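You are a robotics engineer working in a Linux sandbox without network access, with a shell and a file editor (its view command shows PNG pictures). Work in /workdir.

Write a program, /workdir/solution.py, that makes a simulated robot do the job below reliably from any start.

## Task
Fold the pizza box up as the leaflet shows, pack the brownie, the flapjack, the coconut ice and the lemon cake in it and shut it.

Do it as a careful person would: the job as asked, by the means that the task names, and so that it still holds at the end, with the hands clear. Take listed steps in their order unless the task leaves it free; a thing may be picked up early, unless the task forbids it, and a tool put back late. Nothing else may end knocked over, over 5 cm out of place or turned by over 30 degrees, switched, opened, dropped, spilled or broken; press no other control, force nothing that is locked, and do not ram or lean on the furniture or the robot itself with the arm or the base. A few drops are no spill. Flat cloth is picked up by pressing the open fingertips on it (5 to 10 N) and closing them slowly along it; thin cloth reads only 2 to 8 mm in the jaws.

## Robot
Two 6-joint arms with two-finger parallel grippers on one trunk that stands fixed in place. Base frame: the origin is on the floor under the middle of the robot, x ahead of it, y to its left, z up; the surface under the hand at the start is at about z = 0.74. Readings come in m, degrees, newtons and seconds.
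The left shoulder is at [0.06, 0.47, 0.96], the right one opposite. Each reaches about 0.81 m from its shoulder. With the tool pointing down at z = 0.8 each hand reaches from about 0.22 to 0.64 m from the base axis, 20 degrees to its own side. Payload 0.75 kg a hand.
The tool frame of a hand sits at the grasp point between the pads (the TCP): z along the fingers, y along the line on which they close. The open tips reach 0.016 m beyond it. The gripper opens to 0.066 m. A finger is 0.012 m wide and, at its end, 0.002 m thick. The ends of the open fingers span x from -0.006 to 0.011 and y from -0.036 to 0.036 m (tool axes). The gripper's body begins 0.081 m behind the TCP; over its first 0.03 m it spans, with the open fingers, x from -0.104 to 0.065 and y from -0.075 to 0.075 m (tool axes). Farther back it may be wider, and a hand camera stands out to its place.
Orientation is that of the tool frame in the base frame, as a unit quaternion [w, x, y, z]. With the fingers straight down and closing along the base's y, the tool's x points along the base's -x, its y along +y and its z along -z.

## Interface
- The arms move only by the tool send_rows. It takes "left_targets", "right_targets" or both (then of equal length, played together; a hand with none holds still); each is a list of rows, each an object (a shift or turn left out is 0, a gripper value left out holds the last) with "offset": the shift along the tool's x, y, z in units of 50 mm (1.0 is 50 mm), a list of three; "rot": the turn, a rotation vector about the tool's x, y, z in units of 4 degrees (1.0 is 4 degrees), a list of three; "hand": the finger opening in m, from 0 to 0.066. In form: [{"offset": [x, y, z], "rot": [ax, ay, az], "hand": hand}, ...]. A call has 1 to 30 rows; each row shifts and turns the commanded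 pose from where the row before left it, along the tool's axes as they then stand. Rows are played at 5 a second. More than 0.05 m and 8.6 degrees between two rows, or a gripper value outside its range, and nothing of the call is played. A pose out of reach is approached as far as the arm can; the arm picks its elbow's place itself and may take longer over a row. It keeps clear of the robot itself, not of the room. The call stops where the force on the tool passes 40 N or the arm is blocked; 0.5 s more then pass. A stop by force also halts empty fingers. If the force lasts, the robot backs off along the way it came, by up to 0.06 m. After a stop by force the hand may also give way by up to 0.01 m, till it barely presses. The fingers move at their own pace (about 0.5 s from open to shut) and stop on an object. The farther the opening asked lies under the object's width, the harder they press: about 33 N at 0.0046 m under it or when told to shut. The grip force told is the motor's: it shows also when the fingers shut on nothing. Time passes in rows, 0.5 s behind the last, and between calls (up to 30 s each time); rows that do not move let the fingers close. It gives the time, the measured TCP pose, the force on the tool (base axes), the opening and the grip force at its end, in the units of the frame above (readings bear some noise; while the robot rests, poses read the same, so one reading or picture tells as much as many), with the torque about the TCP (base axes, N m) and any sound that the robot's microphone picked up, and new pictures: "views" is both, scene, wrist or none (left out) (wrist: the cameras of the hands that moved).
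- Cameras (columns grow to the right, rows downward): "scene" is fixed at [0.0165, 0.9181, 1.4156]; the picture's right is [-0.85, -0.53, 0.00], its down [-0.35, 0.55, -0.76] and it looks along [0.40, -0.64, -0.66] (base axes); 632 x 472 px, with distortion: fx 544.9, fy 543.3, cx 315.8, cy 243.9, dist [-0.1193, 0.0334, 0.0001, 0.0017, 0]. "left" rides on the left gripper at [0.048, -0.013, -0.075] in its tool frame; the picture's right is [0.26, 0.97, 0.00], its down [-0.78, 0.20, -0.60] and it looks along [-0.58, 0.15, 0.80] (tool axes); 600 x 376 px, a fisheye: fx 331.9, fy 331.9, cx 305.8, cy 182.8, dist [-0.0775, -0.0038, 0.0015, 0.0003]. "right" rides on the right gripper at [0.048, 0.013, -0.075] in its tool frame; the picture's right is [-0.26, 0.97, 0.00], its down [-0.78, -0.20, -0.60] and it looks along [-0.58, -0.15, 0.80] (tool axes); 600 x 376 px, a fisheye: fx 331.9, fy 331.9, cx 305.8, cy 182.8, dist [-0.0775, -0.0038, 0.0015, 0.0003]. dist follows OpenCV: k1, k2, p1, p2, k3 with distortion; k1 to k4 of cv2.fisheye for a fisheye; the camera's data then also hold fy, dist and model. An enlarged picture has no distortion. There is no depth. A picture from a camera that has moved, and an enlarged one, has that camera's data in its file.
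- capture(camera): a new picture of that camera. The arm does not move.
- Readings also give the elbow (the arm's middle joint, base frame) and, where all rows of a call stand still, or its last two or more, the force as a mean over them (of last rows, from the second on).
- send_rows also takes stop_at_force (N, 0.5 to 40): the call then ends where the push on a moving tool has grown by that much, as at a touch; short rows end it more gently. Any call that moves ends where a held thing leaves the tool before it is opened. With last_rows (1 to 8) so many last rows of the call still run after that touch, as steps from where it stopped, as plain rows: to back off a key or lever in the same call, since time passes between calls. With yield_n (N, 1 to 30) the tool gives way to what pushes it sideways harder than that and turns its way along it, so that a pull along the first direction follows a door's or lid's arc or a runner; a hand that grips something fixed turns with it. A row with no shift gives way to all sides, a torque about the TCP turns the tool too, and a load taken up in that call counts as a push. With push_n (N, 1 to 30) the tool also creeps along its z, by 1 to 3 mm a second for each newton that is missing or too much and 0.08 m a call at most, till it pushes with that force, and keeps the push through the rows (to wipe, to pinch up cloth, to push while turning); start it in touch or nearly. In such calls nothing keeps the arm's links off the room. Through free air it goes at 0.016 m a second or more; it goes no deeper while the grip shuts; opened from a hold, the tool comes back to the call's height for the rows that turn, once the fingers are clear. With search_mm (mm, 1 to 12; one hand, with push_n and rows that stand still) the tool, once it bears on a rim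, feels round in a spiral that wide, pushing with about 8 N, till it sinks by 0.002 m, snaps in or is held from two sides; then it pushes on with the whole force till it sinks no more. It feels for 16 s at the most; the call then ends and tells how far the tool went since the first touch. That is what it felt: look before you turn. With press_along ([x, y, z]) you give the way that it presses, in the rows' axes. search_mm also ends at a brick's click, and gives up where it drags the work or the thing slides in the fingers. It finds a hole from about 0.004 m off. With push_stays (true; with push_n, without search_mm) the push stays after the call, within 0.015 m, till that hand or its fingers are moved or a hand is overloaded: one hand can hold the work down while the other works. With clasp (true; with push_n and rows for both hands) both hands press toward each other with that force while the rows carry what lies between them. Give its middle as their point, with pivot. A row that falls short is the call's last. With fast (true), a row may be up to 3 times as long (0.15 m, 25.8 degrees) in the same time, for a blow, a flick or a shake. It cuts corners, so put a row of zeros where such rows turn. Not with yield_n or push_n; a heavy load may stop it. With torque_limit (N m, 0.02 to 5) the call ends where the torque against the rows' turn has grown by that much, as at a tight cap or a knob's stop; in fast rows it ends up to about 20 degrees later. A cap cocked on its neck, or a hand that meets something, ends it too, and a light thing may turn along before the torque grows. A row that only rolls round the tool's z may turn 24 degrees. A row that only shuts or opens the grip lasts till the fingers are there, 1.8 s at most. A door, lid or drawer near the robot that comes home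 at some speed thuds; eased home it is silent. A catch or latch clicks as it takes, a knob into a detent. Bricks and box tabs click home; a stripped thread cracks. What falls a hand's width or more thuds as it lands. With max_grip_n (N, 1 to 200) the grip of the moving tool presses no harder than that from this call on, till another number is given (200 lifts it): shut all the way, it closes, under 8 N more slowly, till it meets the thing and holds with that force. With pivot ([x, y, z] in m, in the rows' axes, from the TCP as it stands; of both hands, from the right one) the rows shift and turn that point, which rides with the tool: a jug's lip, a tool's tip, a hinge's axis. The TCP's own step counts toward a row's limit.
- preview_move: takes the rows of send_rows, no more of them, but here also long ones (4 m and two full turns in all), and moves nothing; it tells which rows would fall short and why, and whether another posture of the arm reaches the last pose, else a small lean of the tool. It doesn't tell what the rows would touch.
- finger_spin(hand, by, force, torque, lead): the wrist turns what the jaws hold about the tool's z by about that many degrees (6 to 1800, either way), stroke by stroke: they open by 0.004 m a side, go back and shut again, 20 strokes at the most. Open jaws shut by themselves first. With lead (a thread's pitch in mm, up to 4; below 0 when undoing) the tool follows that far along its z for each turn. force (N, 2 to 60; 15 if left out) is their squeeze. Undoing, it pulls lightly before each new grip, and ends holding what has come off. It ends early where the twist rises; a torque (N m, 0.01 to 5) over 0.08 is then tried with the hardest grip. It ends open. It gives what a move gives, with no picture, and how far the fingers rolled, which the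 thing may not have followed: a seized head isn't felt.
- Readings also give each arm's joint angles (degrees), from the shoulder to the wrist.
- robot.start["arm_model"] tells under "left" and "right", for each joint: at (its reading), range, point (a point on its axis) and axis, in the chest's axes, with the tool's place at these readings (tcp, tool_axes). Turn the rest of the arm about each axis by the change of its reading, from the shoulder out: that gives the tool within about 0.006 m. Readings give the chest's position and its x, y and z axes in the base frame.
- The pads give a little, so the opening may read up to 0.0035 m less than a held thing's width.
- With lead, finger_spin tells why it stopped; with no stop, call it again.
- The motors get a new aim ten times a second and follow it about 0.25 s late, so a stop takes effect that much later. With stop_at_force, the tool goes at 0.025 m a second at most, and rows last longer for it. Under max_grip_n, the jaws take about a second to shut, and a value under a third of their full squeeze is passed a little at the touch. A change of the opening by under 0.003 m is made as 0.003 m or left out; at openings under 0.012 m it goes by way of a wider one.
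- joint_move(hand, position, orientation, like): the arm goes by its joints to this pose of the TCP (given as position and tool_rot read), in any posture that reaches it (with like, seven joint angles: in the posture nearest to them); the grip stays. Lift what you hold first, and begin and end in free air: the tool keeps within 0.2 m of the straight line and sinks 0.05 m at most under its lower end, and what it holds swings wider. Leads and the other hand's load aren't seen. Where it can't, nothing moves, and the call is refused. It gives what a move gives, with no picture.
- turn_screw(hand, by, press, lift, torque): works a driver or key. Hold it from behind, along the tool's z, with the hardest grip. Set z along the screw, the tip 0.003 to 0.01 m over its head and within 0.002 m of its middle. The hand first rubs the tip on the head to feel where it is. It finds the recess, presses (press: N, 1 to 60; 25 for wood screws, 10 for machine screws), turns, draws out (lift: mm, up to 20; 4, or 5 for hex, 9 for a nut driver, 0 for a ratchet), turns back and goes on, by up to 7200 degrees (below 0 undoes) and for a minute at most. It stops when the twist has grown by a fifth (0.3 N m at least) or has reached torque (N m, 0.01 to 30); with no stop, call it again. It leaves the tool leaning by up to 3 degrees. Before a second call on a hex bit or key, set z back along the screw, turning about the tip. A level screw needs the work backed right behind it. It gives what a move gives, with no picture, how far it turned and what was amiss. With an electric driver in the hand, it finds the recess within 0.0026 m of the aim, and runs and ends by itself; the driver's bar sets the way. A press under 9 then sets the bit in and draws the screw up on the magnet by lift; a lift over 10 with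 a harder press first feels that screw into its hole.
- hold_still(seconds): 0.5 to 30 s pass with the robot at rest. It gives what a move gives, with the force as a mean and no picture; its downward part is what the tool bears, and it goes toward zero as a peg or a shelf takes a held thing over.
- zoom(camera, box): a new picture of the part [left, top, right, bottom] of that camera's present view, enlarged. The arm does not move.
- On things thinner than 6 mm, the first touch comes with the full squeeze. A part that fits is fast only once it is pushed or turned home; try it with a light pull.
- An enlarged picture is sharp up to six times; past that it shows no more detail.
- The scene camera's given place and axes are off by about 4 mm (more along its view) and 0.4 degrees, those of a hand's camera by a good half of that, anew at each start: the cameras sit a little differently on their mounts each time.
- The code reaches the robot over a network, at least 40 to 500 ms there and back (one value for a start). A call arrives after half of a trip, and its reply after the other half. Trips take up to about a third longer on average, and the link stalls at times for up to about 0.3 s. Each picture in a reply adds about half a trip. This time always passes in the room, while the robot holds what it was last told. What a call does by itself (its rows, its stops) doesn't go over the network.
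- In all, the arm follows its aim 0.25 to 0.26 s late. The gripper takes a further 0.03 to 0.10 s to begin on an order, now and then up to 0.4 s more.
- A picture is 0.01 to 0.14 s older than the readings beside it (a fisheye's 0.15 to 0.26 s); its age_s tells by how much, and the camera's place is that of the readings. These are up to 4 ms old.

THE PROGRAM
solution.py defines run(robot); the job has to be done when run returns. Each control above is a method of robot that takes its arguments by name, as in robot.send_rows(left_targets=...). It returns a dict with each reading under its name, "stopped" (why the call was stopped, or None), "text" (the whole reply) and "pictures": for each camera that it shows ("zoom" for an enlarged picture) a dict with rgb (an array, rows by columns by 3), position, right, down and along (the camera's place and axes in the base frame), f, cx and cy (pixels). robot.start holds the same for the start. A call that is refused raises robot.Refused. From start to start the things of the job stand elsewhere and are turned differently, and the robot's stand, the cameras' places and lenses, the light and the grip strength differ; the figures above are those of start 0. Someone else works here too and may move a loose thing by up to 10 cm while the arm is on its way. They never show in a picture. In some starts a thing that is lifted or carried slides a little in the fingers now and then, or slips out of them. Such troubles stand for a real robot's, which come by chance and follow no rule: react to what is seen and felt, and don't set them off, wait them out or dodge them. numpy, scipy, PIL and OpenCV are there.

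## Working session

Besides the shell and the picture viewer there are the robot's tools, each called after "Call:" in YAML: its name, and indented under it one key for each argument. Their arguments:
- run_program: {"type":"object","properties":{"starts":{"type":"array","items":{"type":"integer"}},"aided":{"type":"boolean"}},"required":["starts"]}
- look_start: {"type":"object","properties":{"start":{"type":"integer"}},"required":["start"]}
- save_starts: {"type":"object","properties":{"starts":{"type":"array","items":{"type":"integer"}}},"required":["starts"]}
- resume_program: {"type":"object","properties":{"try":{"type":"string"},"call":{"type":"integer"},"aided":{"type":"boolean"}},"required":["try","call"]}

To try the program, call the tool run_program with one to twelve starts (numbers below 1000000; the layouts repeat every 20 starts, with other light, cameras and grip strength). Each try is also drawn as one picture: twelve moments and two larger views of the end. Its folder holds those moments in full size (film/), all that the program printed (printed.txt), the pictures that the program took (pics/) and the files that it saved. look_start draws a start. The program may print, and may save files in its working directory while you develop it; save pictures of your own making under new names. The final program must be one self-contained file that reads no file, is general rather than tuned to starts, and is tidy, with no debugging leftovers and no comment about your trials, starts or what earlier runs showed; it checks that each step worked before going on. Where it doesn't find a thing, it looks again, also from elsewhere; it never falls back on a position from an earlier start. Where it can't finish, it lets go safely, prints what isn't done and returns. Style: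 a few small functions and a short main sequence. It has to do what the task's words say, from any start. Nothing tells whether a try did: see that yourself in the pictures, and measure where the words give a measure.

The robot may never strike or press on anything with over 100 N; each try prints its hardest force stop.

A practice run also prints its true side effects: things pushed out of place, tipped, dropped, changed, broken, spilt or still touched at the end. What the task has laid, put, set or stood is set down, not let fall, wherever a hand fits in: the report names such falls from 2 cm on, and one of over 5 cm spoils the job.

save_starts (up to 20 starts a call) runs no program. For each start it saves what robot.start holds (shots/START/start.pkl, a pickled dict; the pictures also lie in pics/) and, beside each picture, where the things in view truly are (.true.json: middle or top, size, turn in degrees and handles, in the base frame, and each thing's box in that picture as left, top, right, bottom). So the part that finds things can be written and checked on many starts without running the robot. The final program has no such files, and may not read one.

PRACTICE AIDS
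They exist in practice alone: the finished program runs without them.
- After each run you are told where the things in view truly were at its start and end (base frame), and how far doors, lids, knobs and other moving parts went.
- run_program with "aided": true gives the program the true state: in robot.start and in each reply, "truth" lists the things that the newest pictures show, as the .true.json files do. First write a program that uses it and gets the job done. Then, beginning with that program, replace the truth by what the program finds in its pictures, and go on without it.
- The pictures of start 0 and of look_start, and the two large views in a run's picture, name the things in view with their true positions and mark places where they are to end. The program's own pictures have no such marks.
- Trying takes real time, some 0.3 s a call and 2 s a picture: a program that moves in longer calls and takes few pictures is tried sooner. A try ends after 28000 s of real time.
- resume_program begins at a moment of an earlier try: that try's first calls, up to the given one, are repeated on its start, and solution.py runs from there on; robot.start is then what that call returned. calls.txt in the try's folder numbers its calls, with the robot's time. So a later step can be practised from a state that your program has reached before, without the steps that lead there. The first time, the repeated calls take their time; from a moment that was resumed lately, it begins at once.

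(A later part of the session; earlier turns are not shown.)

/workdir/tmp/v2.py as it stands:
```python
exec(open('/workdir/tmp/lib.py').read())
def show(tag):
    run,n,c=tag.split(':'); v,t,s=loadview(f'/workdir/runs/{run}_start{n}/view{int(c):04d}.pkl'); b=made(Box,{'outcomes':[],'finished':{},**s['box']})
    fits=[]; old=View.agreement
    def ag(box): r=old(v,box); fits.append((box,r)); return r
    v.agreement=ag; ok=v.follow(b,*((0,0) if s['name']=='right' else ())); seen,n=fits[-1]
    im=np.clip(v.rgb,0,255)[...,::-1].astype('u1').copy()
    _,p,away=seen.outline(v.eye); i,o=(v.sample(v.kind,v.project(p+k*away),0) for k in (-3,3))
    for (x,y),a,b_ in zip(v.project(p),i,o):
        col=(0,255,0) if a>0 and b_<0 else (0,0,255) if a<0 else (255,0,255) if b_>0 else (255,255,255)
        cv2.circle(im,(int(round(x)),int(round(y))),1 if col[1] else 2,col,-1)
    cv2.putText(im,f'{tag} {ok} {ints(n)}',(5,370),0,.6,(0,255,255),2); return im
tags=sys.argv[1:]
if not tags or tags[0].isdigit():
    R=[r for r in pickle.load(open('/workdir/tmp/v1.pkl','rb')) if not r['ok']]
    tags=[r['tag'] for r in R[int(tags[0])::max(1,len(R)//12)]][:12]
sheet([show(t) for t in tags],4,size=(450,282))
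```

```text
truly, at the start (base frame, m): pizza box middle [0.29, 0.121, 0.741], turned -19.0 degrees; brownie middle [0.414, -0.094, 0.759], turned 24.0 degrees; pizza box inside top [0.29, 0.123, 0.743], turned -19.0 degrees; flapjack middle [0.336, -0.13, 0.759], turned 26.0 degrees; coconut ice middle [0.456, -0.185, 0.759], turned 28.0 degrees; lemon cake middle [0.378, -0.221, 0.759], turned 25.0 degrees; pizza box right side middle [0.396, 0.085, 0.741], turned to 0.0 degrees (shut 90.0, open 0.0); pizza box right front ear middle [0.358, -0.026, 0.741], turned to -0.0 degrees (shut 90.0, open 0.0); pizza box front wall middle [0.252, 0.01, 0.741], turned to -0.0 degrees (shut 90.0, open 0.0); pizza box wall top middle [0.243, -0.018, 0.741], turned to -0.0 degrees (shut 90.0, open 0.0); pizza box right back ear middle [0.433, 0.196, 0.741], turned to 0.0 degrees (shut 90.0, open 0.0); pizza box inner wall middle [0.234, -0.045, 0.741], turned to 0.0 degrees (shut 90.0, open 0.0); pizza box back wall middle [0.327, 0.232, 0.741], turned to -0.0 degrees (shut 90.0, open 0.0); pizza box left side middle [0.183, 0.157, 0.741], turned to 0.0 degrees (shut 90.0, open 0.0); square cake slab middle [0.396, -0.157, 0.744], turned 25.0 degrees; pizza box left front ear middle [0.146, 0.045, 0.741], turned to -0.0 degrees (shut 90.0, open 0.0)
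truly, at the end (base frame, m): pizza box middle [0.292, 0.046, 0.741], turned -9.0 degrees; brownie middle [0.415, -0.095, 0.759], turned 24.0 degrees; pizza box inside top [0.293, 0.048, 0.743], turned -9.0 degrees; flapjack middle [0.254, 0.004, 0.766], turned 79.0 degrees; coconut ice middle [0.456, -0.186, 0.759], turned 28.0 degrees; lemon cake middle [0.378, -0.221, 0.759], turned 24.0 degrees; pizza box lid flap middle [0.335, 0.32, 0.89], turned to 52.7 degrees (shut 90.0, open 0.0); pizza box left lid wing middle [0.24, 0.253, 0.839], turned to 85.6 degrees (shut 90.0, open 0.0); pizza box lid middle [0.324, 0.249, 0.82], turned to -1.3 degrees (shut 90.0, open 0.0); pizza box right lid wing middle [0.403, 0.228, 0.839], turned to 90.6 degrees (shut 90.0, open 0.0); square cake slab middle [0.397, -0.158, 0.744], turned 24.0 degrees; feeding bottle middle [0.44, -0.68, 0.793], turned -90.0 degrees; pizza box back wall middle [0.31, 0.158, 0.756], turned to 35.7 degrees (shut 90.0, open 0.0); pizza box left back ear middle [0.247, 0.139, 0.768], turned to 96.6 degrees (shut 90.0, open 0.0); pizza box right back ear middle [0.363, 0.121, 0.768], turned to 96.6 degrees (shut 90.0, open 0.0); pizza box wall top middle [0.279, -0.041, 0.793], turned to 77.2 degrees (shut 90.0, open 0.0)
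truly, parts that move: pizza box right side turns from 90 (shut) to 0 (open) degrees: 0 at the start, 0 to 135 on the way, 88.8 at the end; pizza box right front ear turns from 90 (shut) to 0 (open) degrees: -0 at the start, -2.8 to 140.8 on the way, 89.6 at the end; pizza box front wall turns from 90 (shut) to 0 (open) degrees: -0 at the start, -1.4 to 90.5 on the way, 89.6 at the end; pizza box wall top turns from 90 (shut) to 0 (open) degrees: -0 at the start, -0.2 to 79.7 on the way, 77.2 at the end; pizza box right back ear turns from 90 (shut) to 0 (open) degrees: 0 at the start, -3.3 to 163.2 on the way, 96.6 at the end; pizza box inner wall turns from 90 (shut) to 0 (open) degrees: 0 at the start, -0.3 to 145.2 on the way, 101.8 at the end; pizza box back wall turns from 90 (shut) to 0 (open) degrees: -0 at the start, -0.8 to 38 on the way, 35.7 at the end; pizza box left side turns from 90 (shut) to 0 (open) degrees: 0 at the start, 0 to 139 on the way, 88.6 at the end

start 148: the program ran to its end; ended at 1899 s after 996 calls; force stops 0; side effects: pz lemon was dropped, not set down; lemon cake was let fall 5 cm into its place; picture: runs/071_start148/film.png
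truly, at the start (base frame, m): pizza box middle [0.421, 0.142, 0.741], turned 13.0 degrees; brownie middle [0.452, -0.242, 0.759], turned 157.0 degrees; pizza box inside top [0.421, 0.144, 0.743], turned 13.0 degrees; flapjack middle [0.531, -0.275, 0.759], turned 158.0 degrees; coconut ice middle [0.49, -0.15, 0.759], turned 161.0 degrees; lemon cake middle [0.57, -0.183, 0.759], turned 157.0 degrees; pizza box left side middle [0.312, 0.116, 0.741], turned to 0.0 degrees (shut 90.0, open 0.0); pizza box left front ear middle [0.339, 0.002, 0.741], turned to -0.0 degrees (shut 90.0, open 0.0); pizza box front wall middle [0.448, 0.028, 0.741], turned to -0.0 degrees (shut 90.0, open 0.0); pizza box wall top middle [0.454, 0.0, 0.741], turned to -0.0 degrees (shut 90.0, open 0.0); pizza box left back ear middle [0.286, 0.23, 0.741], turned to 0.0 degrees (shut 90.0, open 0.0); square cake slab middle [0.511, -0.212, 0.744], turned 157.0 degrees; pizza box inner wall middle [0.461, -0.028, 0.741], turned to 0.0 degrees (shut 90.0, open 0.0); pizza box back wall middle [0.395, 0.256, 0.741], turned to -0.0 degrees (shut 90.0, open 0.0); pizza box right side middle [0.531, 0.167, 0.741], turned to 0.0 degrees (shut 90.0, open 0.0); pizza box right front ear middle [0.557, 0.053, 0.741], turned to -0.0 degrees (shut 90.0, open 0.0)
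truly, at the end (base frame, m): pizza box middle [0.339, -0.064, 0.741], turned -2.0 degrees; pizza box inside top [0.34, -0.063, 0.743], turned -2.0 degrees; pizza box wall top middle [0.337, -0.153, 0.794], turned to 73.7 degrees (shut 90.0, open 0.0); pizza box front wall middle [0.337, -0.156, 0.767], turned to 89.8 degrees (shut 90.0, open 0.0); pizza box inner wall middle [0.337, -0.15, 0.769], turned to 106.4 degrees (shut 90.0, open 0.0); square cake slab middle [0.511, -0.212, 0.744], turned 157.0 degrees; pizza box lid middle [0.34, -0.057, 0.789], turned to 94.5 degrees (shut 90.0, open 0.0); pizza box left side middle [0.253, -0.062, 0.767], turned to 89.7 degrees (shut 90.0, open 0.0); pizza box left lid wing middle [0.257, -0.057, 0.769], turned to 89.1 degrees (shut 90.0, open 0.0); pizza box right side middle [0.426, -0.067, 0.767], turned to 89.7 degrees (shut 90.0, open 0.0); pizza box right lid wing middle [0.422, -0.062, 0.769], turned to 88.0 degrees (shut 90.0, open 0.0); feeding bottle middle [0.54, -0.73, 0.793], turned -90.0 degrees
truly, parts that move: pizza box left side turns from 90 (shut) to 0 (open) degrees: 0 at the start, 0 to 138.8 on the way, 89.7 at the end; pizza box left front ear turns from 90 (shut) to 0 (open) degrees: -0 at the start, -9 to 142 on the way, 89.6 at the end; pizza box front wall turns from 90 (shut) to 0 (open) degrees: -0 at the start, -0.5 to 90.8 on the way, 89.8 at the end; pizza box wall top turns from 90 (shut) to 0 (open) degrees: -0 at the start, -0.5 to 79.9 on the way, 73.7 at the end; pizza box left back ear turns from 90 (shut) to 0 (open) degrees: 0 at the start, -9 to 163.7 on the way, 89.8 at the end; pizza box inner wall turns from 90 (shut) to 0 (open) degrees: 0 at the start, -0.5 to 148.3 on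 the way, 106.4 at the end; pizza box back wall turns from 90 (shut) to 0 (open) degrees: -0 at the start, -1.3 to 90.7 on the way, 87.7 at the end; pizza box right side turns from 90 (shut) to 0 (open) degrees: 0 at the start, 0 to 138.8 on the way, 89.7 at the end

start 151: the program ran to its end; ended at 1858 s after 1115 calls; force stops 1, the hardest at 43 N; side effects: none; picture: runs/071_start151/film.png
truly, at the start (base frame, m): pizza box middle [0.268, 0.173, 0.741], turned 6.0 degrees; brownie middle [0.41, -0.233, 0.759], turned -35.0 degrees; pizza box inside top [0.268, 0.174, 0.743], turned 6.0 degrees; flapjack middle [0.34, -0.184, 0.759], turned -34.0 degrees; coconut ice middle [0.353, -0.315, 0.759], turned -31.0 degrees; lemon cake middle [0.283, -0.266, 0.759], turned -35.0 degrees; square cake slab middle [0.347, -0.25, 0.744], turned -35.0 degrees; pizza box right front ear middle [0.391, 0.067, 0.741], turned to -0.0 degrees (shut 90.0, open 0.0); pizza box wall top middle [0.282, 0.027, 0.741], turned to -0.0 degrees (shut 90.0, open 0.0); pizza box inner wall middle [0.285, -0.001, 0.741], turned to -0.0 degrees (shut 90.0, open 0.0); pizza box front wall middle [0.279, 0.056, 0.741], turned to -0.0 degrees (shut 90.0, open 0.0); pizza box right side middle [0.38, 0.184, 0.741], turned to 0.0 degrees (shut 90.0, open 0.0); pizza box left front ear middle [0.168, 0.045, 0.741], turned to -0.0 degrees (shut 90.0, open 0.0); leaflet middle [0.645, 0.146, 0.873], turned -86.0 degrees; pizza box left side middle [0.156, 0.162, 0.741], turned to 0.0 degrees (shut 90.0, open 0.0); pizza box right back ear middle [0.368, 0.3, 0.741], turned to 0.0 degrees (shut 90.0, open 0.0)
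truly, at the end (base frame, m): pizza box middle [0.31, 0.058, 0.741], turned -9.0 degrees; square cake slab middle [0.346, -0.25, 0.744], turned -35.0 degrees; pizza box back wall middle [0.325, 0.15, 0.767], turned to 88.0 degrees (shut 90.0, open 0.0); feeding bottle middle [0.44, -0.73, 0.793], turned -90.0 degrees; pizza box lid middle [0.312, 0.065, 0.789], turned to 93.9 degrees (shut 90.0, open 0.0); pizza box wall top middle [0.297, -0.029, 0.793], turned to 76.0 degrees (shut 90.0, open 0.0); pizza box front wall middle [0.296, -0.032, 0.767], turned to 89.7 degrees (shut 90.0, open 0.0); pizza box left side middle [0.225, 0.072, 0.767], turned to 89.6 degrees (shut 90.0, open 0.0); pizza box inner wall middle [0.297, -0.026, 0.769], turned to 103.5 degrees (shut 90.0, open 0.0)
truly, parts that move: pizza box right front ear turns from 90 (shut) to 0 (open) degrees: -0 at the start, -2.8 to 140.2 on the way, 89.6 at the end; pizza box wall top turns from 90 (shut) to 0 (open) degrees: -0 at the start, -0.7 to 81.6 on the way, 76 at the end; pizza box inner wall turns from 90 (shut) to 0 (open) degrees: -0 at the start, -0.3 to 154.5 on the way, 103.5 at the end; pizza box front wall turns from 90 (shut) to 0 (open) degrees: -0 at the start, -1.8 to 91.4 on the way, 89.7 at the end; pizza box right side turns from 90 (shut) to 0 (open) degrees: 0 at the start, 0 to 137 on the way, 89.6 at the end; pizza box left front ear turns from 90 (shut) to 0 (open) degrees: -0 at the start, -3.8 to 141.8 on the way, 89.7 at the end; pizza box left side turns from 90 (shut) to 0 (open) degrees: 0 at the start, 0 to 136.4 on the way, 89.6 at the end; pizza box right back ear turns from 90 (shut) to 0 (open) degrees: 0 at the start, -5.5 to 163.2 on the way, 91.7 at the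 end

start 154: the program ran to its end; ended at 1709 s after 1076 calls; force stops 2, the hardest at 43 N; side effects: none; picture: runs/071_start154/film.png
truly, at the start (base frame, m): pizza box middle [0.38, 0.279, 0.741], turned 8.0 degrees; brownie middle [0.574, -0.059, 0.759], turned -20.0 degrees; pizza box inside top [0.38, 0.281, 0.743], turned 8.0 degrees; flapjack middle [0.493, -0.029, 0.759], turned -19.0 degrees; coconut ice middle [0.54, -0.153, 0.759], turned -16.0 degrees; lemon cake middle [0.459, -0.123, 0.759], turned -20.0 degrees; square cake slab middle [0.516, -0.091, 0.744], turned -20.0 degrees; pizza box back wall middle [0.364, 0.395, 0.741], turned to -0.0 degrees (shut 90.0, open 0.0); pizza box right side middle [0.491, 0.295, 0.741], turned to 0.0 degrees (shut 90.0, open 0.0); pizza box inner wall middle [0.405, 0.106, 0.741], turned to 0.0 degrees (shut 90.0, open 0.0); pizza box left side middle [0.269, 0.263, 0.741], turned to 0.0 degrees (shut 90.0, open 0.0); pizza box front wall middle [0.397, 0.163, 0.741], turned to -0.0 degrees (shut 90.0, open 0.0); pizza box right back ear middle [0.475, 0.411, 0.741], turned to 0.0 degrees (shut 90.0, open 0.0); pizza box left back ear middle [0.253, 0.379, 0.741], turned to 0.0 degrees (shut 90.0, open 0.0); pizza box wall top middle [0.401, 0.135, 0.741], turned to -0.0 degrees (shut 90.0, open 0.0); pizza box right front ear middle [0.508, 0.179, 0.741], turned to -0.0 degrees (shut 90.0, open 0.0)
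truly, at the end (base frame, m): pizza box middle [0.326, 0.05, 0.741], turned -9.0 degrees; pizza box inside top [0.326, 0.052, 0.743], turned -9.0 degrees; feeding bottle middle [0.49, -0.63, 0.793], turned -90.0 degrees; pizza box back wall middle [0.341, 0.142, 0.767], turned to 87.7 degrees (shut 90.0, open 0.0); pizza box wall top middle [0.312, -0.037, 0.793], turned to 74.7 degrees (shut 90.0, open 0.0); feeding bottle middle [0.49, -0.72, 0.793], turned -110.0 degrees; leaflet middle [0.655, 0.358, 0.873], turned -94.0 degrees; pizza box front wall middle [0.312, -0.04, 0.767], turned to 89.8 degrees (shut 90.0, open 0.0); pizza box inner wall middle [0.313, -0.034, 0.769], turned to 105.3 degrees (shut 90.0, open 0.0); pizza box lid middle [0.327, 0.057, 0.789], turned to 94.5 degrees (shut 90.0, open 0.0); pizza box left lid wing middle [0.246, 0.068, 0.769], turned to 90.4 degrees (shut 90.0, open 0.0); pizza box left side middle [0.241, 0.064, 0.767], turned to 89.8 degrees (shut 90.0, open 0.0)
truly, parts that move: pizza box back wall turns from 90 (shut) to 0 (open) degrees: -0 at the start, -1.2 to 90.7 on the way, 87.7 at the end; pizza box right side turns from 90 (shut) to 0 (open) degrees: 0 at the start, 0 to 134.6 on the way, 89.9 at the end; pizza box inner wall turns from 90 (shut) to 0 (open) degrees: 0 at the start, -0.1 to 154.5 on the way, 105.3 at the end; pizza box left side turns from 90 (shut) to 0 (open) degrees: 0 at the start, 0 to 136.9 on the way, 89.8 at the end; pizza box front wall turns from 90 (shut) to 0 (open) degrees: -0 at the start, -1.3 to 91.6 on the way, 89.8 at the end; pizza box right back ear turns from 90 (shut) to 0 (open) degrees: 0 at the start, -2.9 to 164.1 on the way, 89.5 at the end; pizza box left back ear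 turns from 90 (shut) to 0 (open) degrees: 0 at the start, -3.4 to 163.5 on the way, 89.5 at the end; pizza box wall top turns from 90 (shut) to 0 (open) degrees: -0 at the start, -0.3 to 81.1 on the way, 74.7 at the end

start 147: the program ran to its end; ended at 1593 s after 1056 calls; force stops 1, the hardest at 41 N; side effects: none; picture: runs/071_start147/film.png
truly, at the start (base frame, m): pizza box middle [0.321, 0.216, 0.741], turned 16.0 degrees; brownie middle [0.452, -0.176, 0.759], turned 170.0 degrees; pizza box inside top [0.321, 0.218, 0.743], turned 16.0 degrees; flapjack middle [0.537, -0.19, 0.759], turned 172.0 degrees; coconut ice middle [0.468, -0.077, 0.759], turned 174.0 degrees; lemon cake middle [0.553, -0.091, 0.759], turned 171.0 degrees; pizza box right side middle [0.429, 0.248, 0.741], turned to 0.0 degrees (shut 90.0, open 0.0); pizza box front wall middle [0.354, 0.104, 0.741], turned to -0.0 degrees (shut 90.0, open 0.0); pizza box right front ear middle [0.462, 0.135, 0.741], turned to -0.0 degrees (shut 90.0, open 0.0); pizza box wall top middle [0.362, 0.076, 0.741], turned to -0.0 degrees (shut 90.0, open 0.0); pizza box back wall middle [0.289, 0.329, 0.741], turned to -0.0 degrees (shut 90.0, open 0.0); pizza box left side middle [0.214, 0.185, 0.741], turned to 0.0 degrees (shut 90.0, open 0.0); pizza box inner wall middle [0.37, 0.049, 0.741], turned to 0.0 degrees (shut 90.0, open 0.0); pizza box right back ear middle [0.396, 0.36, 0.741], turned to 0.0 degrees (shut 90.0, open 0.0); pizza box left front ear middle [0.247, 0.072, 0.741], turned to -0.0 degrees (shut 90.0, open 0.0); leaflet middle [0.6, 0.313, 0.873], turned -93.0 degrees
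truly, at the end (base frame, m): pizza box middle [0.293, 0.069, 0.741], turned -9.0 degrees; pizza box back wall middle [0.307, 0.161, 0.767], turned to 87.8 degrees (shut 90.0, open 0.0); feeding bottle middle [0.44, -0.68, 0.793], turned -90.0 degrees; leaflet middle [0.6, 0.313, 0.873], turned -93.0 degrees; pizza box lid middle [0.294, 0.076, 0.793], turned to 92.1 degrees (shut 90.0, open 0.0); pizza box left lid wing middle [0.212, 0.085, 0.773], turned to 88.8 degrees (shut 90.0, open 0.0); square cake slab middle [0.503, -0.134, 0.744], turned 171.0 degrees; pizza box left side middle [0.207, 0.082, 0.767], turned to 89.2 degrees (shut 90.0, open 0.0); pizza box wall top middle [0.28, -0.018, 0.793], turned to 78.1 degrees (shut 90.0, open 0.0); pizza box front wall middle [0.279, -0.021, 0.767], turned to 89.6 degrees (shut 90.0, open 0.0); pizza box inner wall middle [0.28, -0.014, 0.769], turned to 100.9 degrees (shut 90.0, open 0.0); pizza box lid flap middle [0.281, -0.01, 0.772], turned to 87.6 degrees (shut 90.0, open 0.0); feeding bottle middle [0.44, -0.77, 0.793], turned -110.0 degrees; pizza box right side middle [0.379, 0.056, 0.767], turned to 89.2 degrees (shut 90.0, open 0.0)
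truly, parts that move: pizza box right side turns from 90 (shut) to 0 (open) degrees: 0 at the start, 0 to 137.7 on the way, 89.2 at the end; pizza box front wall turns from 90 (shut) to 0 (open) degrees: -0 at the start, -0.6 to 92.6 on the way, 89.6 at the end; pizza box right front ear turns from 90 (shut) to 0 (open) degrees: -0 at the start, -6.1 to 141.3 on the way, 89.6 at the end; pizza box wall top turns from 90 (shut) to 0 (open) degrees: -0 at the start, -0.2 to 80.6 on the way, 78.1 at the end; pizza box back wall turns from 90 (shut) to 0 (open) degrees: -0 at the start, -0.5 to 90.7 on the way, 87.8 at the end; pizza box left side turns from 90 (shut) to 0 (open) degrees: 0 at the start, 0 to 133.4 on the way, 89.2 at the end; pizza box inner wall turns from 90 (shut) to 0 (open) degrees: 0 at the start, -0.2 to 144 on the way, 100.9 at the end; pizza box right back ear turns from 90 (shut) to 0 (open) degrees: 0 at the start, -6 to 163.9 on the way, 91.5 at the end

start 156: the program ran to its end; ended at 1646 s after 1032 calls; force stops 1, the hardest at 40 N; side effects: none; picture: runs/071_start156/film.png
truly, at the start (base frame, m): pizza box middle [0.255, 0.065, 0.741], turned -6.0 degrees; brownie middle [0.355, -0.319, 0.759], turned -131.0 degrees; pizza box inside top [0.255, 0.067, 0.743], turned -6.0 degrees; flapjack middle [0.411, -0.254, 0.759], turned -130.0 degrees; coconut ice middle [0.279, -0.254, 0.759], turned -127.0 degrees; lemon cake middle [0.336, -0.188, 0.759], turned -131.0 degrees; pizza box front wall middle [0.242, -0.051, 0.741], turned to -0.0 degrees (shut 90.0, open 0.0); pizza box wall top middle [0.239, -0.08, 0.741], turned to -0.0 degrees (shut 90.0, open 0.0); pizza box right front ear middle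 [0.354, -0.063, 0.741], turned to -0.0 degrees (shut 90.0, open 0.0); pizza box inner wall middle [0.236, -0.108, 0.741], turned to 0.0 degrees (shut 90.0, open 0.0); pizza box right side middle [0.366, 0.053, 0.741], turned to 0.0 degrees (shut 90.0, open 0.0); square cake slab middle [0.345, -0.254, 0.744], turned -131.0 degrees; pizza box left side middle [0.143, 0.078, 0.741], turned to -0.0 degrees (shut 90.0, open 0.0); pizza box back wall middle [0.267, 0.182, 0.741], turned to -0.0 degrees (shut 90.0, open 0.0); pizza box right back ear middle [0.379, 0.169, 0.741], turned to 0.0 degrees (shut 90.0, open 0.0); pizza box left back ear middle [0.156, 0.194, 0.741], turned to 0.0 degrees (shut 90.0, open 0.0)
truly, at the end (base frame, m): pizza box middle [0.313, 0.065, 0.741], turned -9.0 degrees; square cake slab middle [0.345, -0.254, 0.744], turned -131.0 degrees; pizza box back wall middle [0.327, 0.156, 0.767], turned to 87.7 degrees (shut 90.0, open 0.0); leaflet middle [0.597, 0.265, 0.873], turned -83.0 degrees; feeding bottle middle [0.44, -0.73, 0.793], turned -90.0 degrees; pizza box lid middle [0.314, 0.072, 0.79], turned to 94.1 degrees (shut 90.0, open 0.0); pizza box left lid wing middle [0.233, 0.082, 0.77], turned to 92.6 degrees (shut 90.0, open 0.0); pizza box wall top middle [0.299, -0.023, 0.793], turned to 75.5 degrees (shut 90.0, open 0.0); pizza box left side middle [0.227, 0.078, 0.767], turned to 89.5 degrees (shut 90.0, open 0.0); pizza box front wall middle [0.298, -0.026, 0.767], turned to 89.7 degrees (shut 90.0, open 0.0); pizza box inner wall middle [0.299, -0.019, 0.769], turned to 103.6 degrees (shut 90.0, open 0.0); pizza box lid flap middle [0.3, -0.015, 0.766], turned to 85.5 degrees (shut 90.0, open 0.0)
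truly, parts that move: pizza box front wall turns from 90 (shut) to 0 (open) degrees: -0 at the start, -1 to 90.6 on the way, 89.7 at the end; pizza box wall top turns from 90 (shut) to 0 (open) degrees: -0 at the start, -0.3 to 80.2 on the way, 75.5 at the end; pizza box right front ear turns from 90 (shut) to 0 (open) degrees: -0 at the start, -8.1 to 141.2 on the way, 89.6 at the end; pizza box inner wall turns from 90 (shut) to 0 (open) degrees: 0 at the start, -0.1 to 148 on the way, 103.6 at the end; pizza box right side turns from 90 (shut) to 0 (open) degrees: 0 at the start, 0 to 138.1 on the way, 89.5 at the end; pizza box left side turns from 90 (shut) to 0 (open) degrees: -0 at the start, -0.1 to 134.1 on the way, 89.5 at the end; pizza box back wall turns from 90 (shut) to 0 (open) degrees: -0 at the start, -1 to 90.7 on the way, 87.7 at the end; pizza box right back ear turns from 90 (shut) to 0 (open) degrees: 0 at the start, -8.1 to 163.4 on the way, 90 at the end
```

```bash
cd /workdir; R=071 S=pack ./sum.sh 141 146 148 140 151 | sed -E 's/\[0\.([0-9]+), (-?)0\.([0-9]+), 0\.([0-9]+)\]/(\1,\2\3,\4)/g' | fold -w 250 | head -70; R=071 S=shut ./sum.sh 144 149 145 159 154 147 156 | cut -c1-300
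```

```text
#140
 pack: cake lemo seen 841 380,-84,19,88 e1,4,-2 TROUBLE injected drop 0.3 MOVED lemon cake (387,-004,818) (387,-004,751) -38.0 0 cake lemo seen 854 388,-3,11,52 e1,1,0 cake lemo seen 863 390,0,11,52 e3,4,0 MOVED lemon cake (394,199,823) (393,201,757)
 177.0 4 cake lemo seen 876 394,203,14,88 e1,2,2 > MOVED lemon cake (392,201,754) (363,098,754) 178.0 1 [328,74,0] cake flap seen 899 479,-87,19,2 e0,1,0 MOVED flapjack (294,109,821) (295,106,755) -90.0 0 cake flap seen 911 294,107,14,88 e-1,0,-2 cak
e coco seen 926 379,-172,19,3 e1,2,0 MOVED coconut ice (36,046,816) (361,046,754) -90.0 0 cake coco seen 938 362,47,14,2 e0,0,2 cake brow seen 953 479,-172,19,2 e1,2,2 MOVED brownie (294,047,816) (294,045,754) -90.0 0 cake brow seen 965 293,48,14,88 
e-1,3,-2 @969
 shut_lid: B=91 lid=71 lid=94(-9) fl=85(-27) nb=90(+7) FS=90 fb=90(+7) @1010
#141
 pack: cake flap seen 1017 441,-18,19,2 e5,-7,0 MOVED flapjack (384,203,823) (384,205,759) 82.0 1 cake flap seen 1028 390,200,14,80 e6,-6,-2 > MOVED brownie (522,-01,759) (515,-02,759) 6.0 0 MOVED flapjack (383,206,754) (35,097,754) 67.0 0 MOVED lemo
n cake (437,-111,759) (44,-129,759) 6.0 0 MOVED square cake slab (48,-061,744) (478,-075,744) 6.0 0 [306,82,-23] cake brow seen 1051 515,-28,19,4 e0,-8,-2 cake brow seen 1054 516,-28,19,4 e1,-8,-2 TROUBLE injected drop 0.85 cake brow UNSEEN 1068 516,
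-28,19,4 e225,-143,28 cake brow UNSEEN 1071 516,-28,19,4 e225,-143,28 cake brow UNSEEN 1074 516,-28,19,4 e225,-143,28 cake brow UNSEEN 1077 516,-28,19,4 e225,-143,28 cake brow UNSEEN 1080 516,-28,19,4 e225,-143,28 cake brow UNSEEN 1083 516,-28,19,4 e
225,-143,28 cake brow UNSEEN 1086 516,-28,19,4 e225,-143,28 cake brow UNSEEN 1089 516,-28,19,4 e225,-143,28 TROUBLE Trouble('the brownie is not to be seen')
#146
 pack: cake flap seen 841 337,-132,19,24 e0,-2,-1 TROUBLE injected drop 0.65 cake flap seen 853 366,99,14,75 e4,13,-19 cake flap seen 863 353,110,14,2 e-9,24,-2 cake flap seen 866 347,105,14,4 e-15,19,0 cake flap seen 871 347,103,14,88 e-14,19,0 STOP
slip cake flap seen 889 338,61,11,86 e-8,-16,-12 cake flap UNSEEN 900 338,61,11,86 e-9,-16,-2 cake flap seen 904 350,87,14,62 e6,9,-24 > [299,64,-8] cake flap UNSEEN 926 350,87,14,62 e88,68,-18 cake flap UNSEEN 929 350,87,14,62 e88,68,-18 cake flap s
een 932 263,33,14,81 e1,14,1 cake flap seen 943 254,11,14,72 e-8,-8,-8 cake flap seen 949 213,22,11,80 e-42,17,2 [292,46,-9] TROUBLE Trouble('the flapjack is not in the box')
#148
 pack: > [346,24,0] cake coco seen 828 496,-150,19,70 e6,0,0 MOVED coconut ice (375,054,819) (374,053,757) 180.0 0 cake coco seen 842 380,53,14,2 e5,0,2 cake brow seen 856 455,-244,19,68 e3,-2,0 MOVED brownie (311,051,822) (31,05,757) 90.0 1 cake bro
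w seen 868 314,47,14,88 e5,-3,-2 cake lemo seen 881 575,-183,19,69 e5,0,2 TROUBLE injected drop 0.95 MOVED lemon cake (386,-017,82) (385,-017,754) 179.0 0 cake lemo UNSEEN 894 575,-183,19,69 e190,-166,-20 cake lemo seen 897 392,-19,14,88 e7,-2,0 cake
 flap seen 910 533,-276,19,69 e2,-1,1 MOVED flapjack (309,-01,821) (308,-012,757) 90.0 1 cake flap seen 921 311,-1,14,88 e5,11,0 @925
 shut_lid: MOVED brownie (307,049,754) (305,-025,754) 89.0 0 MOVED flapjack (306,-012,754) (304,-087,754) 89.0 0 MOVED coconut ice (372,052,754) (37,-021,754) 179.0 0 MOVED lemon cake (383,-019,754) (381,-092,754) 178.0 0 UNSEEN935(0,100) [339,-51,-1
] B=88 lid=7(+61) B=38 lid=0 B=91 lid=70 [339,-64,-2] lid=94 fl=84 nb=90(+7) fb=90(+7) @995
#151
 pack: > [312,64,-8] cake flap seen 930 339,-186,19,58 e-1,-2,2 MOVED flapjack (349,093,82) (348,093,757) -98.0 0 cake flap seen 944 344,93,14,82 e-3,0,0 cake lemo seen 959 282,-268,19,56 e-1,-2,0 TROUBLE injected drop 0.1 MOVED lemon cake (282,-232,
815) (283,-231,759) -41.0 0 cake lemo seen 973 292,-230,19,72 e9,1,23 cake lemo seen 985 282,-233,19,50 e-1,-2,0 cake lemo seen 988 282,-233,19,50 e-1,-2,0 MOVED lemon cake (285,098,821) (283,096,755) -98.0 0 cake lemo seen 1001 279,96,14,82 e-4,0,0 
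cake brow seen 1016 410,-235,19,57 e0,-2,2 MOVED brownie (342,03,821) (338,03,757) -98.0 1 cake brow seen 1029 335,31,14,82 e-4,1,0 MOVED coconut ice (353,-315,759) (35,-28,759) -34.0 0 MOVED coconut ice (35,-28,759) (346,-239,759) -34.0 0 cake coco 
seen 1041 340,-239,19,64 e-6,0,8 cake coco seen 1055 345,-240,19,56 e-1,-1,0 cake coco seen 1059 344,-239,19,56 e-2,0,0 MOVED coconut ice (276,04,819) (277,038,754) -98.0 0 cake coco seen 1071 274,39,14,82 e-3,1,0 @1076
 shut_lid: B=91 lid=69 lid=94(-9) fl=85(-27) @1114

#144
 shut_lid: B=91 lid=68 lid=93(-9) fl=86(-28) nb=90(+7) fb=90(+7) @1020
#145
 shut_lid: B=91 lid=69 [326,66,15] lid=94 fl=84 nb=90(+7) FS=90 fb=90(+7) @1063
#147
 shut_lid: B=91 lid=68 lid=92(-7) fl=88(-30) nb=91(+6) @1055
#149
 shut_lid: B=91 lid=69 lid=94(-8) fl=85(-27) nb=90(+7) fb=90(+7) @991
#154
 shut_lid: STOP0 B=47 lid=35 B=88 lid=70 MOVED brownie [0.355, 0.024, 0.754] [0.358, 0.037, 0.754] -9.0 0 MOVED flapjack [0.364, 0.084, 0.754] [0.366, 0.099, 0.754] -9.0 0 MOVED coconut ice [0.289, 0.027, 0.754] [0.292, 0.04, 0.754] -9.0 0 MOVED lemon cake [0.298, 0.089, 0.754] [0.3, 0.102, 0.754] -
#156
 shut_lid: e9,0,0 B=91 lid=67 fl=51(+6) MOVED brownie [0.273, 0.037, 0.754] [0.275, 0.049, 0.754] 171.0 0 MOVED flapjack [0.338, 0.028, 0.754] [0.34, 0.041, 0.754] 172.0 0 MOVED coconut ice [0.281, 0.1, 0.754] [0.283, 0.112, 0.754] 172.0 0 MOVED lemon cake [0.347, 0.09, 0.754] [0.349, 0.103, 0.754] 
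#159
 shut_lid: B=91 lid=67 fl=50 MOVED brownie [0.331, 0.088, 0.754] [0.333, 0.103, 0.754] -8.0 0 MOVED flapjack [0.263, 0.104, 0.754] [0.265, 0.118, 0.754] -8.0 0 MOVED coconut ice [0.322, 0.033, 0.754] [0.324, 0.047, 0.754] 82.0 0 MOVED lemon cake [0.259, 0.041, 0.754] [0.261, 0.055, 0.754] 82.0 0 MOV
```

```bash
cd /workdir; awk '/--- shut/{p=1} p' runs/071_start148/log.txt | cut -c1-170 | head -48; grep -h MOVED runs/06[6-9]_*/log.txt runs/07*/log.txt | grep -oE '0\.(7[7-9]|8[0-9])[0-9]?\] \[' | sort | uniq -c | tr '\n' ' '
```

```text
--- shut_lid
l#926 @347,140,216 e1,-1,-1 F2,-3,1 M1,0 a3,2 g65.9/0
l#927 @347,140,216 e1,0,-2 F3,-4,1 M3,4 a4,2 g65.9/0
  seen 928 [342,23,-1] e4,-3,0 n109,1 F=90 T=77 I=102 B=37 fl=51(+5) NS=89 nw=89 nf=90 nb=97 FS=89 fw=87 ff=90 fb=97
  room 20 23 
l#929 @351,375,216 e1,0,0 F2,1,0 M2,-4 a8,1 g0.0/24
l#930 @351,375,67 e-1,1,1 F1,0,0 M0,1 a4,4 g0.0/24
  MOVED brownie [0.307, 0.049, 0.754] [0.305, -0.025, 0.754] 89.0 0
  MOVED flapjack [0.306, -0.012, 0.754] [0.304, -0.087, 0.754] 89.0 0
  MOVED coconut ice [0.372, 0.052, 0.754] [0.37, -0.021, 0.754] 179.0 0
  MOVED lemon cake [0.383, -0.019, 0.754] [0.381, -0.092, 0.754] 178.0 0
l#932 @346,44,80 e1,0,-2 F0,1,0 M-2,4 a1,3 g0.0/24 B=88 lid=7 [339,-51,-1]
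r#933 @344,-74,163 e0,-1,0 F-2,-2,0 M-8,-4 a-3,0 g49.8/0
r#934 @344,-74,163 e0,0,0 F-3,-2,-1 M-4,-1 a-1,1 g49.8/0
  UNSEEN 935 [339,-51,-1] e7,71,0 n0,100 F=90 T=77 I=102 B=88 lid=7(+61) fl=50(+6) NS=89 nw=89 nf=90 nb=97 FS=89 fw=87 ff=90 fb=97
r#936 @344,-74,109 e0,0,-1 F0,1,1 M1,0 a-1,2 g49.8/0
r#937 @344,-59,99 e3,-2,-1 F-2,-3,0 M5,-1 a-4,0 g52.9/0
l#938 @348,155,32 e-2,3,-4 F0,2,1 M-1,4 a8,4 g0.0/24 B=55 lid=3
l#939 @347,115,32 e1,2,-3 F-2,1,0 M0,-3 a5,4 g0.0/24 B=68
r#940 @344,-54,96 e0,1,0 F3,3,-2 M-4,3 a-1,-1 g43.0/0
r#941 @344,-46,92 e2,0,1 F-2,-2,0 M0,-2 a-1,-1 g43.0/0 [340,-51,-1]
r#942 @345,-38,89 e1,1,1 F-1,-2,1 M-2,-5 a1,1 g46.1/0
r#943 @345,-33,88 e-1,1,0 F-2,-2,-1 M-1,4 a0,1 g46.1/0
r#944 @345,-33,79 e-2,2,0 F1,1,2 M-1,4 a1,0 g49.0/0
r#945 @345,-33,72 e-1,1,0 F0,1,1 M-2,3 a1,0 g49.0/0
r#946 @345,-32,65 e-3,0,-2 F-1,-1,0 M-6,3 a-1,5 g51.9/0
r#947 @344,-46,68 e1,-1,0 F2,2,-1 M5,-5 a0,1 g49.0/0
r#948 @344,-60,69 e1,-1,-1 F2,3,-2 M0,-2 a-2,1 g43.0/0
r#949 @344,-76,64 e1,-1,-1 F2,2,-1 M-2,3 a-3,-1 g40.0/0
r#950 @344,-79,51 e0,-2,-2 F0,1,1 M-2,3 a-2,0 g43.0/0
r#951 @344,-77,44 e2,-1,-1 F-2,-1,2 M-1,2 a0,2 g46.1/0
r#952 @344,-74,38 e2,-1,-1 F-2,-2,2 M-4,1 a2,-2 g51.9/0
l#953 @348,175,72 e0,1,-2 F2,-1,-1 M-4,-3 a6,3 g0.0/24
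l#954 @280,410,270 e1,-2,2 F2,-1,1 M-2,-1 a5,2 g65.9/0 B=38
r#955 @344,-77,144 e1,-1,0 F0,0,-1 M4,-4 a-3,0 g47.7/0
r#956 @280,-410,210 e1,0,1 F2,0,0 M5,-7 a0,-1 g65.8/0 lid=0
l#957 @347,140,270 e0,0,-3 F-2,3,-1 M4,0 a9,2 g65.9/0
l#958 @347,140,270 e1,-1,-3 F-2,3,-1 M4,-4 a10,1 g65.9/0
l#959 @347,140,270 e1,-1,-2 F-2,3,-1 M1,1 a8,1 g65.9/0
  seen 960 [340,-51,-1] e5,-3,0 n99,1 F=90 T=77 I=102 B=38 lid=0 fl=50(+8) NS=89 nw=89 nf=90 nb=97 FS=89 fw=87 ff=90 fb=97
  room 20 22 
l#961 @351,300,270 e0,-1,1 F1,0,1 M5,4 a4,0 g0.0/25
l#962 @351,300,67 e-2,2,1 F0,-1,1 M0,-1 a4,4 g0.0/25
l#964 @345,-30,80 e-1,-2,0 F-2,3,2 M1,5 a0,3 g0.0/26 B=91 lid=69 [339,-50,-1]
r#965 @344,-149,163 e2,-1,0 F-1,-1,0 M-6,2 a-4,1 g49.8/0
r#966 @344,-149,163 e3,2,0 F0,0,0 M-5,0 a2,-1 g49.8/0
  seen 967 [339,-50,-1] e5,-7,0 n72,12 F=90 T=77 I=102 B=91 lid=70 fl=50 NS=89 nw=89 nf=90 nb=97 FS=89 fw=87 ff=90 fb=97
r#968 @343,-151,109 e0,-1,0 F0,0,2 M-3,1 a-3,-1 g49.8/0
      1 0.779] [       1 0.781] [       1 0.782] [       2 0.78] [       1 0.812] [       1 0.814] [       3 0.815] [       5 0.816] [       7 0.817] [      15 0.818] [      27 0.819] [      22 0.821] [      19 0.822] [      13 0.823] [       4 0.824] [       2 0.825] [       1 0.827] [      24 0.82] [ 
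```

```bash
cd /workdir; awk '/--- pack/{p=1} p' runs/071_start141/log.txt | cut -c1-150 | sed -n 24,50p; cd tmp; cat m1.py
```

```text
l#1030 @362,233,227 e0,1,1 F2,-3,1 M9,0 a-1,0 g66.0/0
  seen 1031 [347,179,-8] e5,-5,-1 n32,0 F=90 T=77 I=102 B=39 lid=3 fl=51(+8) NS=89 nw=89 nf=90 nb=96 FS=89 fw=87 ff=90 fb=95
l#1032 @362,234,227 e-1,0,2 F2,-3,0 M2,-3 a-2,0 g66.0/0
l#1033 @362,234,227 e-1,0,1 F2,-2,0 M-4,-3 a-2,0 g66.0/0
l#1034 @362,234,227 e-1,0,2 F2,-1,-1 M3,1 a-2,0 g66.0/0
  seen 1035 [347,179,-8] e5,-5,-1 n30,0 F=90 T=77 I=102 B=39 lid=3 fl=51(+8) NS=89 nw=89 nf=90 nb=96 FS=89 fw=87 ff=90 fb=95
  carry 310,76,-24
l#1036 @438,160,227 e0,0,0 F-3,3,0 M-4,0 a-1,3 g33.8/0
l#1037 @438,160,80 e-1,0,1 F1,1,0 M0,2 a-2,1 g33.8/0
l#1038 @438,160,30 e-1,0,-1 F0,0,0 M6,1 a0,2 g33.8/0
l#1039 @438,160,30 e-2,0,-3 F0,0,4 M-7,2 a0,3 g1.9/25 [345,180,-8]
  MOVED brownie [0.522, -0.01, 0.759] [0.515, -0.02, 0.759] 6.0 0
  MOVED flapjack [0.383, 0.206, 0.754] [0.35, 0.097, 0.754] 67.0 0
  MOVED lemon cake [0.437, -0.111, 0.759] [0.44, -0.129, 0.759] 6.0 0
  MOVED square cake slab [0.48, -0.061, 0.744] [0.478, -0.075, 0.744] 6.0 0
l#1040 @389,41,30 e0,1,-1 F-3,4,0 M-1,1 a2,4 g1.9/24 [306,82,-23]
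l#1041 @389,41,30 e0,1,-1 F-3,3,0 M-6,-1 a1,2 g22.0/0
l#1042 @389,41,80 e0,-2,2 F1,0,-2 M2,-5 a0,2 g22.0/0
l#1043 @334,131,227 e0,-2,0 F2,-2,0 M-2,5 a-2,-2 g66.0/0
l#1044 @334,131,227 e-1,-1,-1 F2,-3,0 M4,1 a-2,0 g66.0/0
  seen 1045 [306,82,-23] e4,-5,-1 n25,0 F=90 T=77 I=102 B=39 lid=3 fl=51(+9) NS=89 nw=89 nf=90 nb=96 FS=89 fw=87 ff=90 fb=95
  room 20 20 ['right',24,0]
l#1046 @280,410,270 e0,0,3 F2,-1,1 M-3,-9 a-1,-2 g66.0/0
r#1047 @524,-20,110 e-3,1,-2 F-5,-4,0 M-12,2 a-1,-1 g65.7/0
r#1048 @524,-20,47 e-3,1,-1 F0,-2,1 M1,3 a0,0 g65.7/0
r#1049 @524,-20,47 e-1,1,-1 F-5,-4,1 M0,2 a-1,0 g65.7/0
r#1050 @524,-20,47 e0,0,0 F-4,-3,1 M3,4 a-1,0 g65.7/0
exec(open('/workdir/tmp/lib.py').read())
ims=[]
for n in sys.argv[2:]:
    b,V=survey_of(sys.argv[1],n); T=Table(V,b.box,b.cakes.values()); s=pickle.load(open(f'/workdir/runs/{sys.argv[1]}_start{n}/ck_survey.pkl','rb'))['last']['square cake slab']
    im=np.zeros(T.slab.shape+(3,),'u1'); im[T.slab<0]=(255,255,255); im[(CELLS[...,0]>T.far[None])|(CELLS[...,0]<T.near)]=(60,60,120)
    im=cv2.resize(im[:,20:150],None,fx=3,fy=3,interpolation=0)
    P=np.array([[x,y,0] for x,y in ((-82.5,-95),(82.5,-95),(82.5,95),(-82.5,95))])@rot(Z,s['yaw']).T+1000*np.array(s['centre'])
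    cv2.polylines(im,[np.int32(np.c_[(P[:,1]-YS[20])/5*3+1.5,(P[:,0]-XS[0])/5*3+1.5])],True,(0,255,0)); cv2.putText(im,n,(5,20),0,.7,(0,255,0),2); ims.append(im)
sheet(ims,5,size=(390,480))
```

```bash
cd /workdir; for d in runs/07[01]_*; do echo -n "$d "; grep -E '^  (seen|UNSEEN)' $d/log.txt | grep -oE ' n[0-9]+,' | tr -d ' n,' | sort -n | awk '{a[NR]=$1} END{print a[1],a[2],a[int(NR*.1)],a[int(NR/2)],NR}'; done; cd tmp; python3 v2.py 071:141:1031 071:141:1045 $(grep -E '^  (seen|UNSEEN)' ../runs/071_start141/log.txt | awk 'NR%9==1{printf "071:141:%s ", $2}' | cut -d' ' -f1-6)
```

```text
runs/070_start103 39 52 78 121 70
runs/070_start118 53 57 73 118 67
runs/070_start122 21 64 80 114 73
runs/070_start125 54 61 71 112 64
runs/070_start127 39 46 66 116 78
runs/070_start130 65 71 75 119 75
runs/070_start132 64 64 72 113 77
runs/070_start133 31 58 68 113 71
runs/070_start135 56 57 68 109 72
runs/070_start136 5 37 61 106 82
runs/070_start137 64 66 72 119 66
runs/070_start139 66 67 72 112 73
runs/071_start140 56 58 72 112 70
runs/071_start141 25 30 65 96 69
runs/071_start144 62 64 71 113 71
runs/071_start145 46 49 65 93 72
runs/071_start146 60 68 75 98 63
runs/071_start147 41 42 57 103 74
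runs/071_start148 0 42 68 110 70
runs/071_start149 60 65 68 112 68
runs/071_start151 53 58 66 97 75
runs/071_start154 53 65 68 111 73
runs/071_start156 41 50 67 94 71
runs/071_start159 53 61 68 106 73
```

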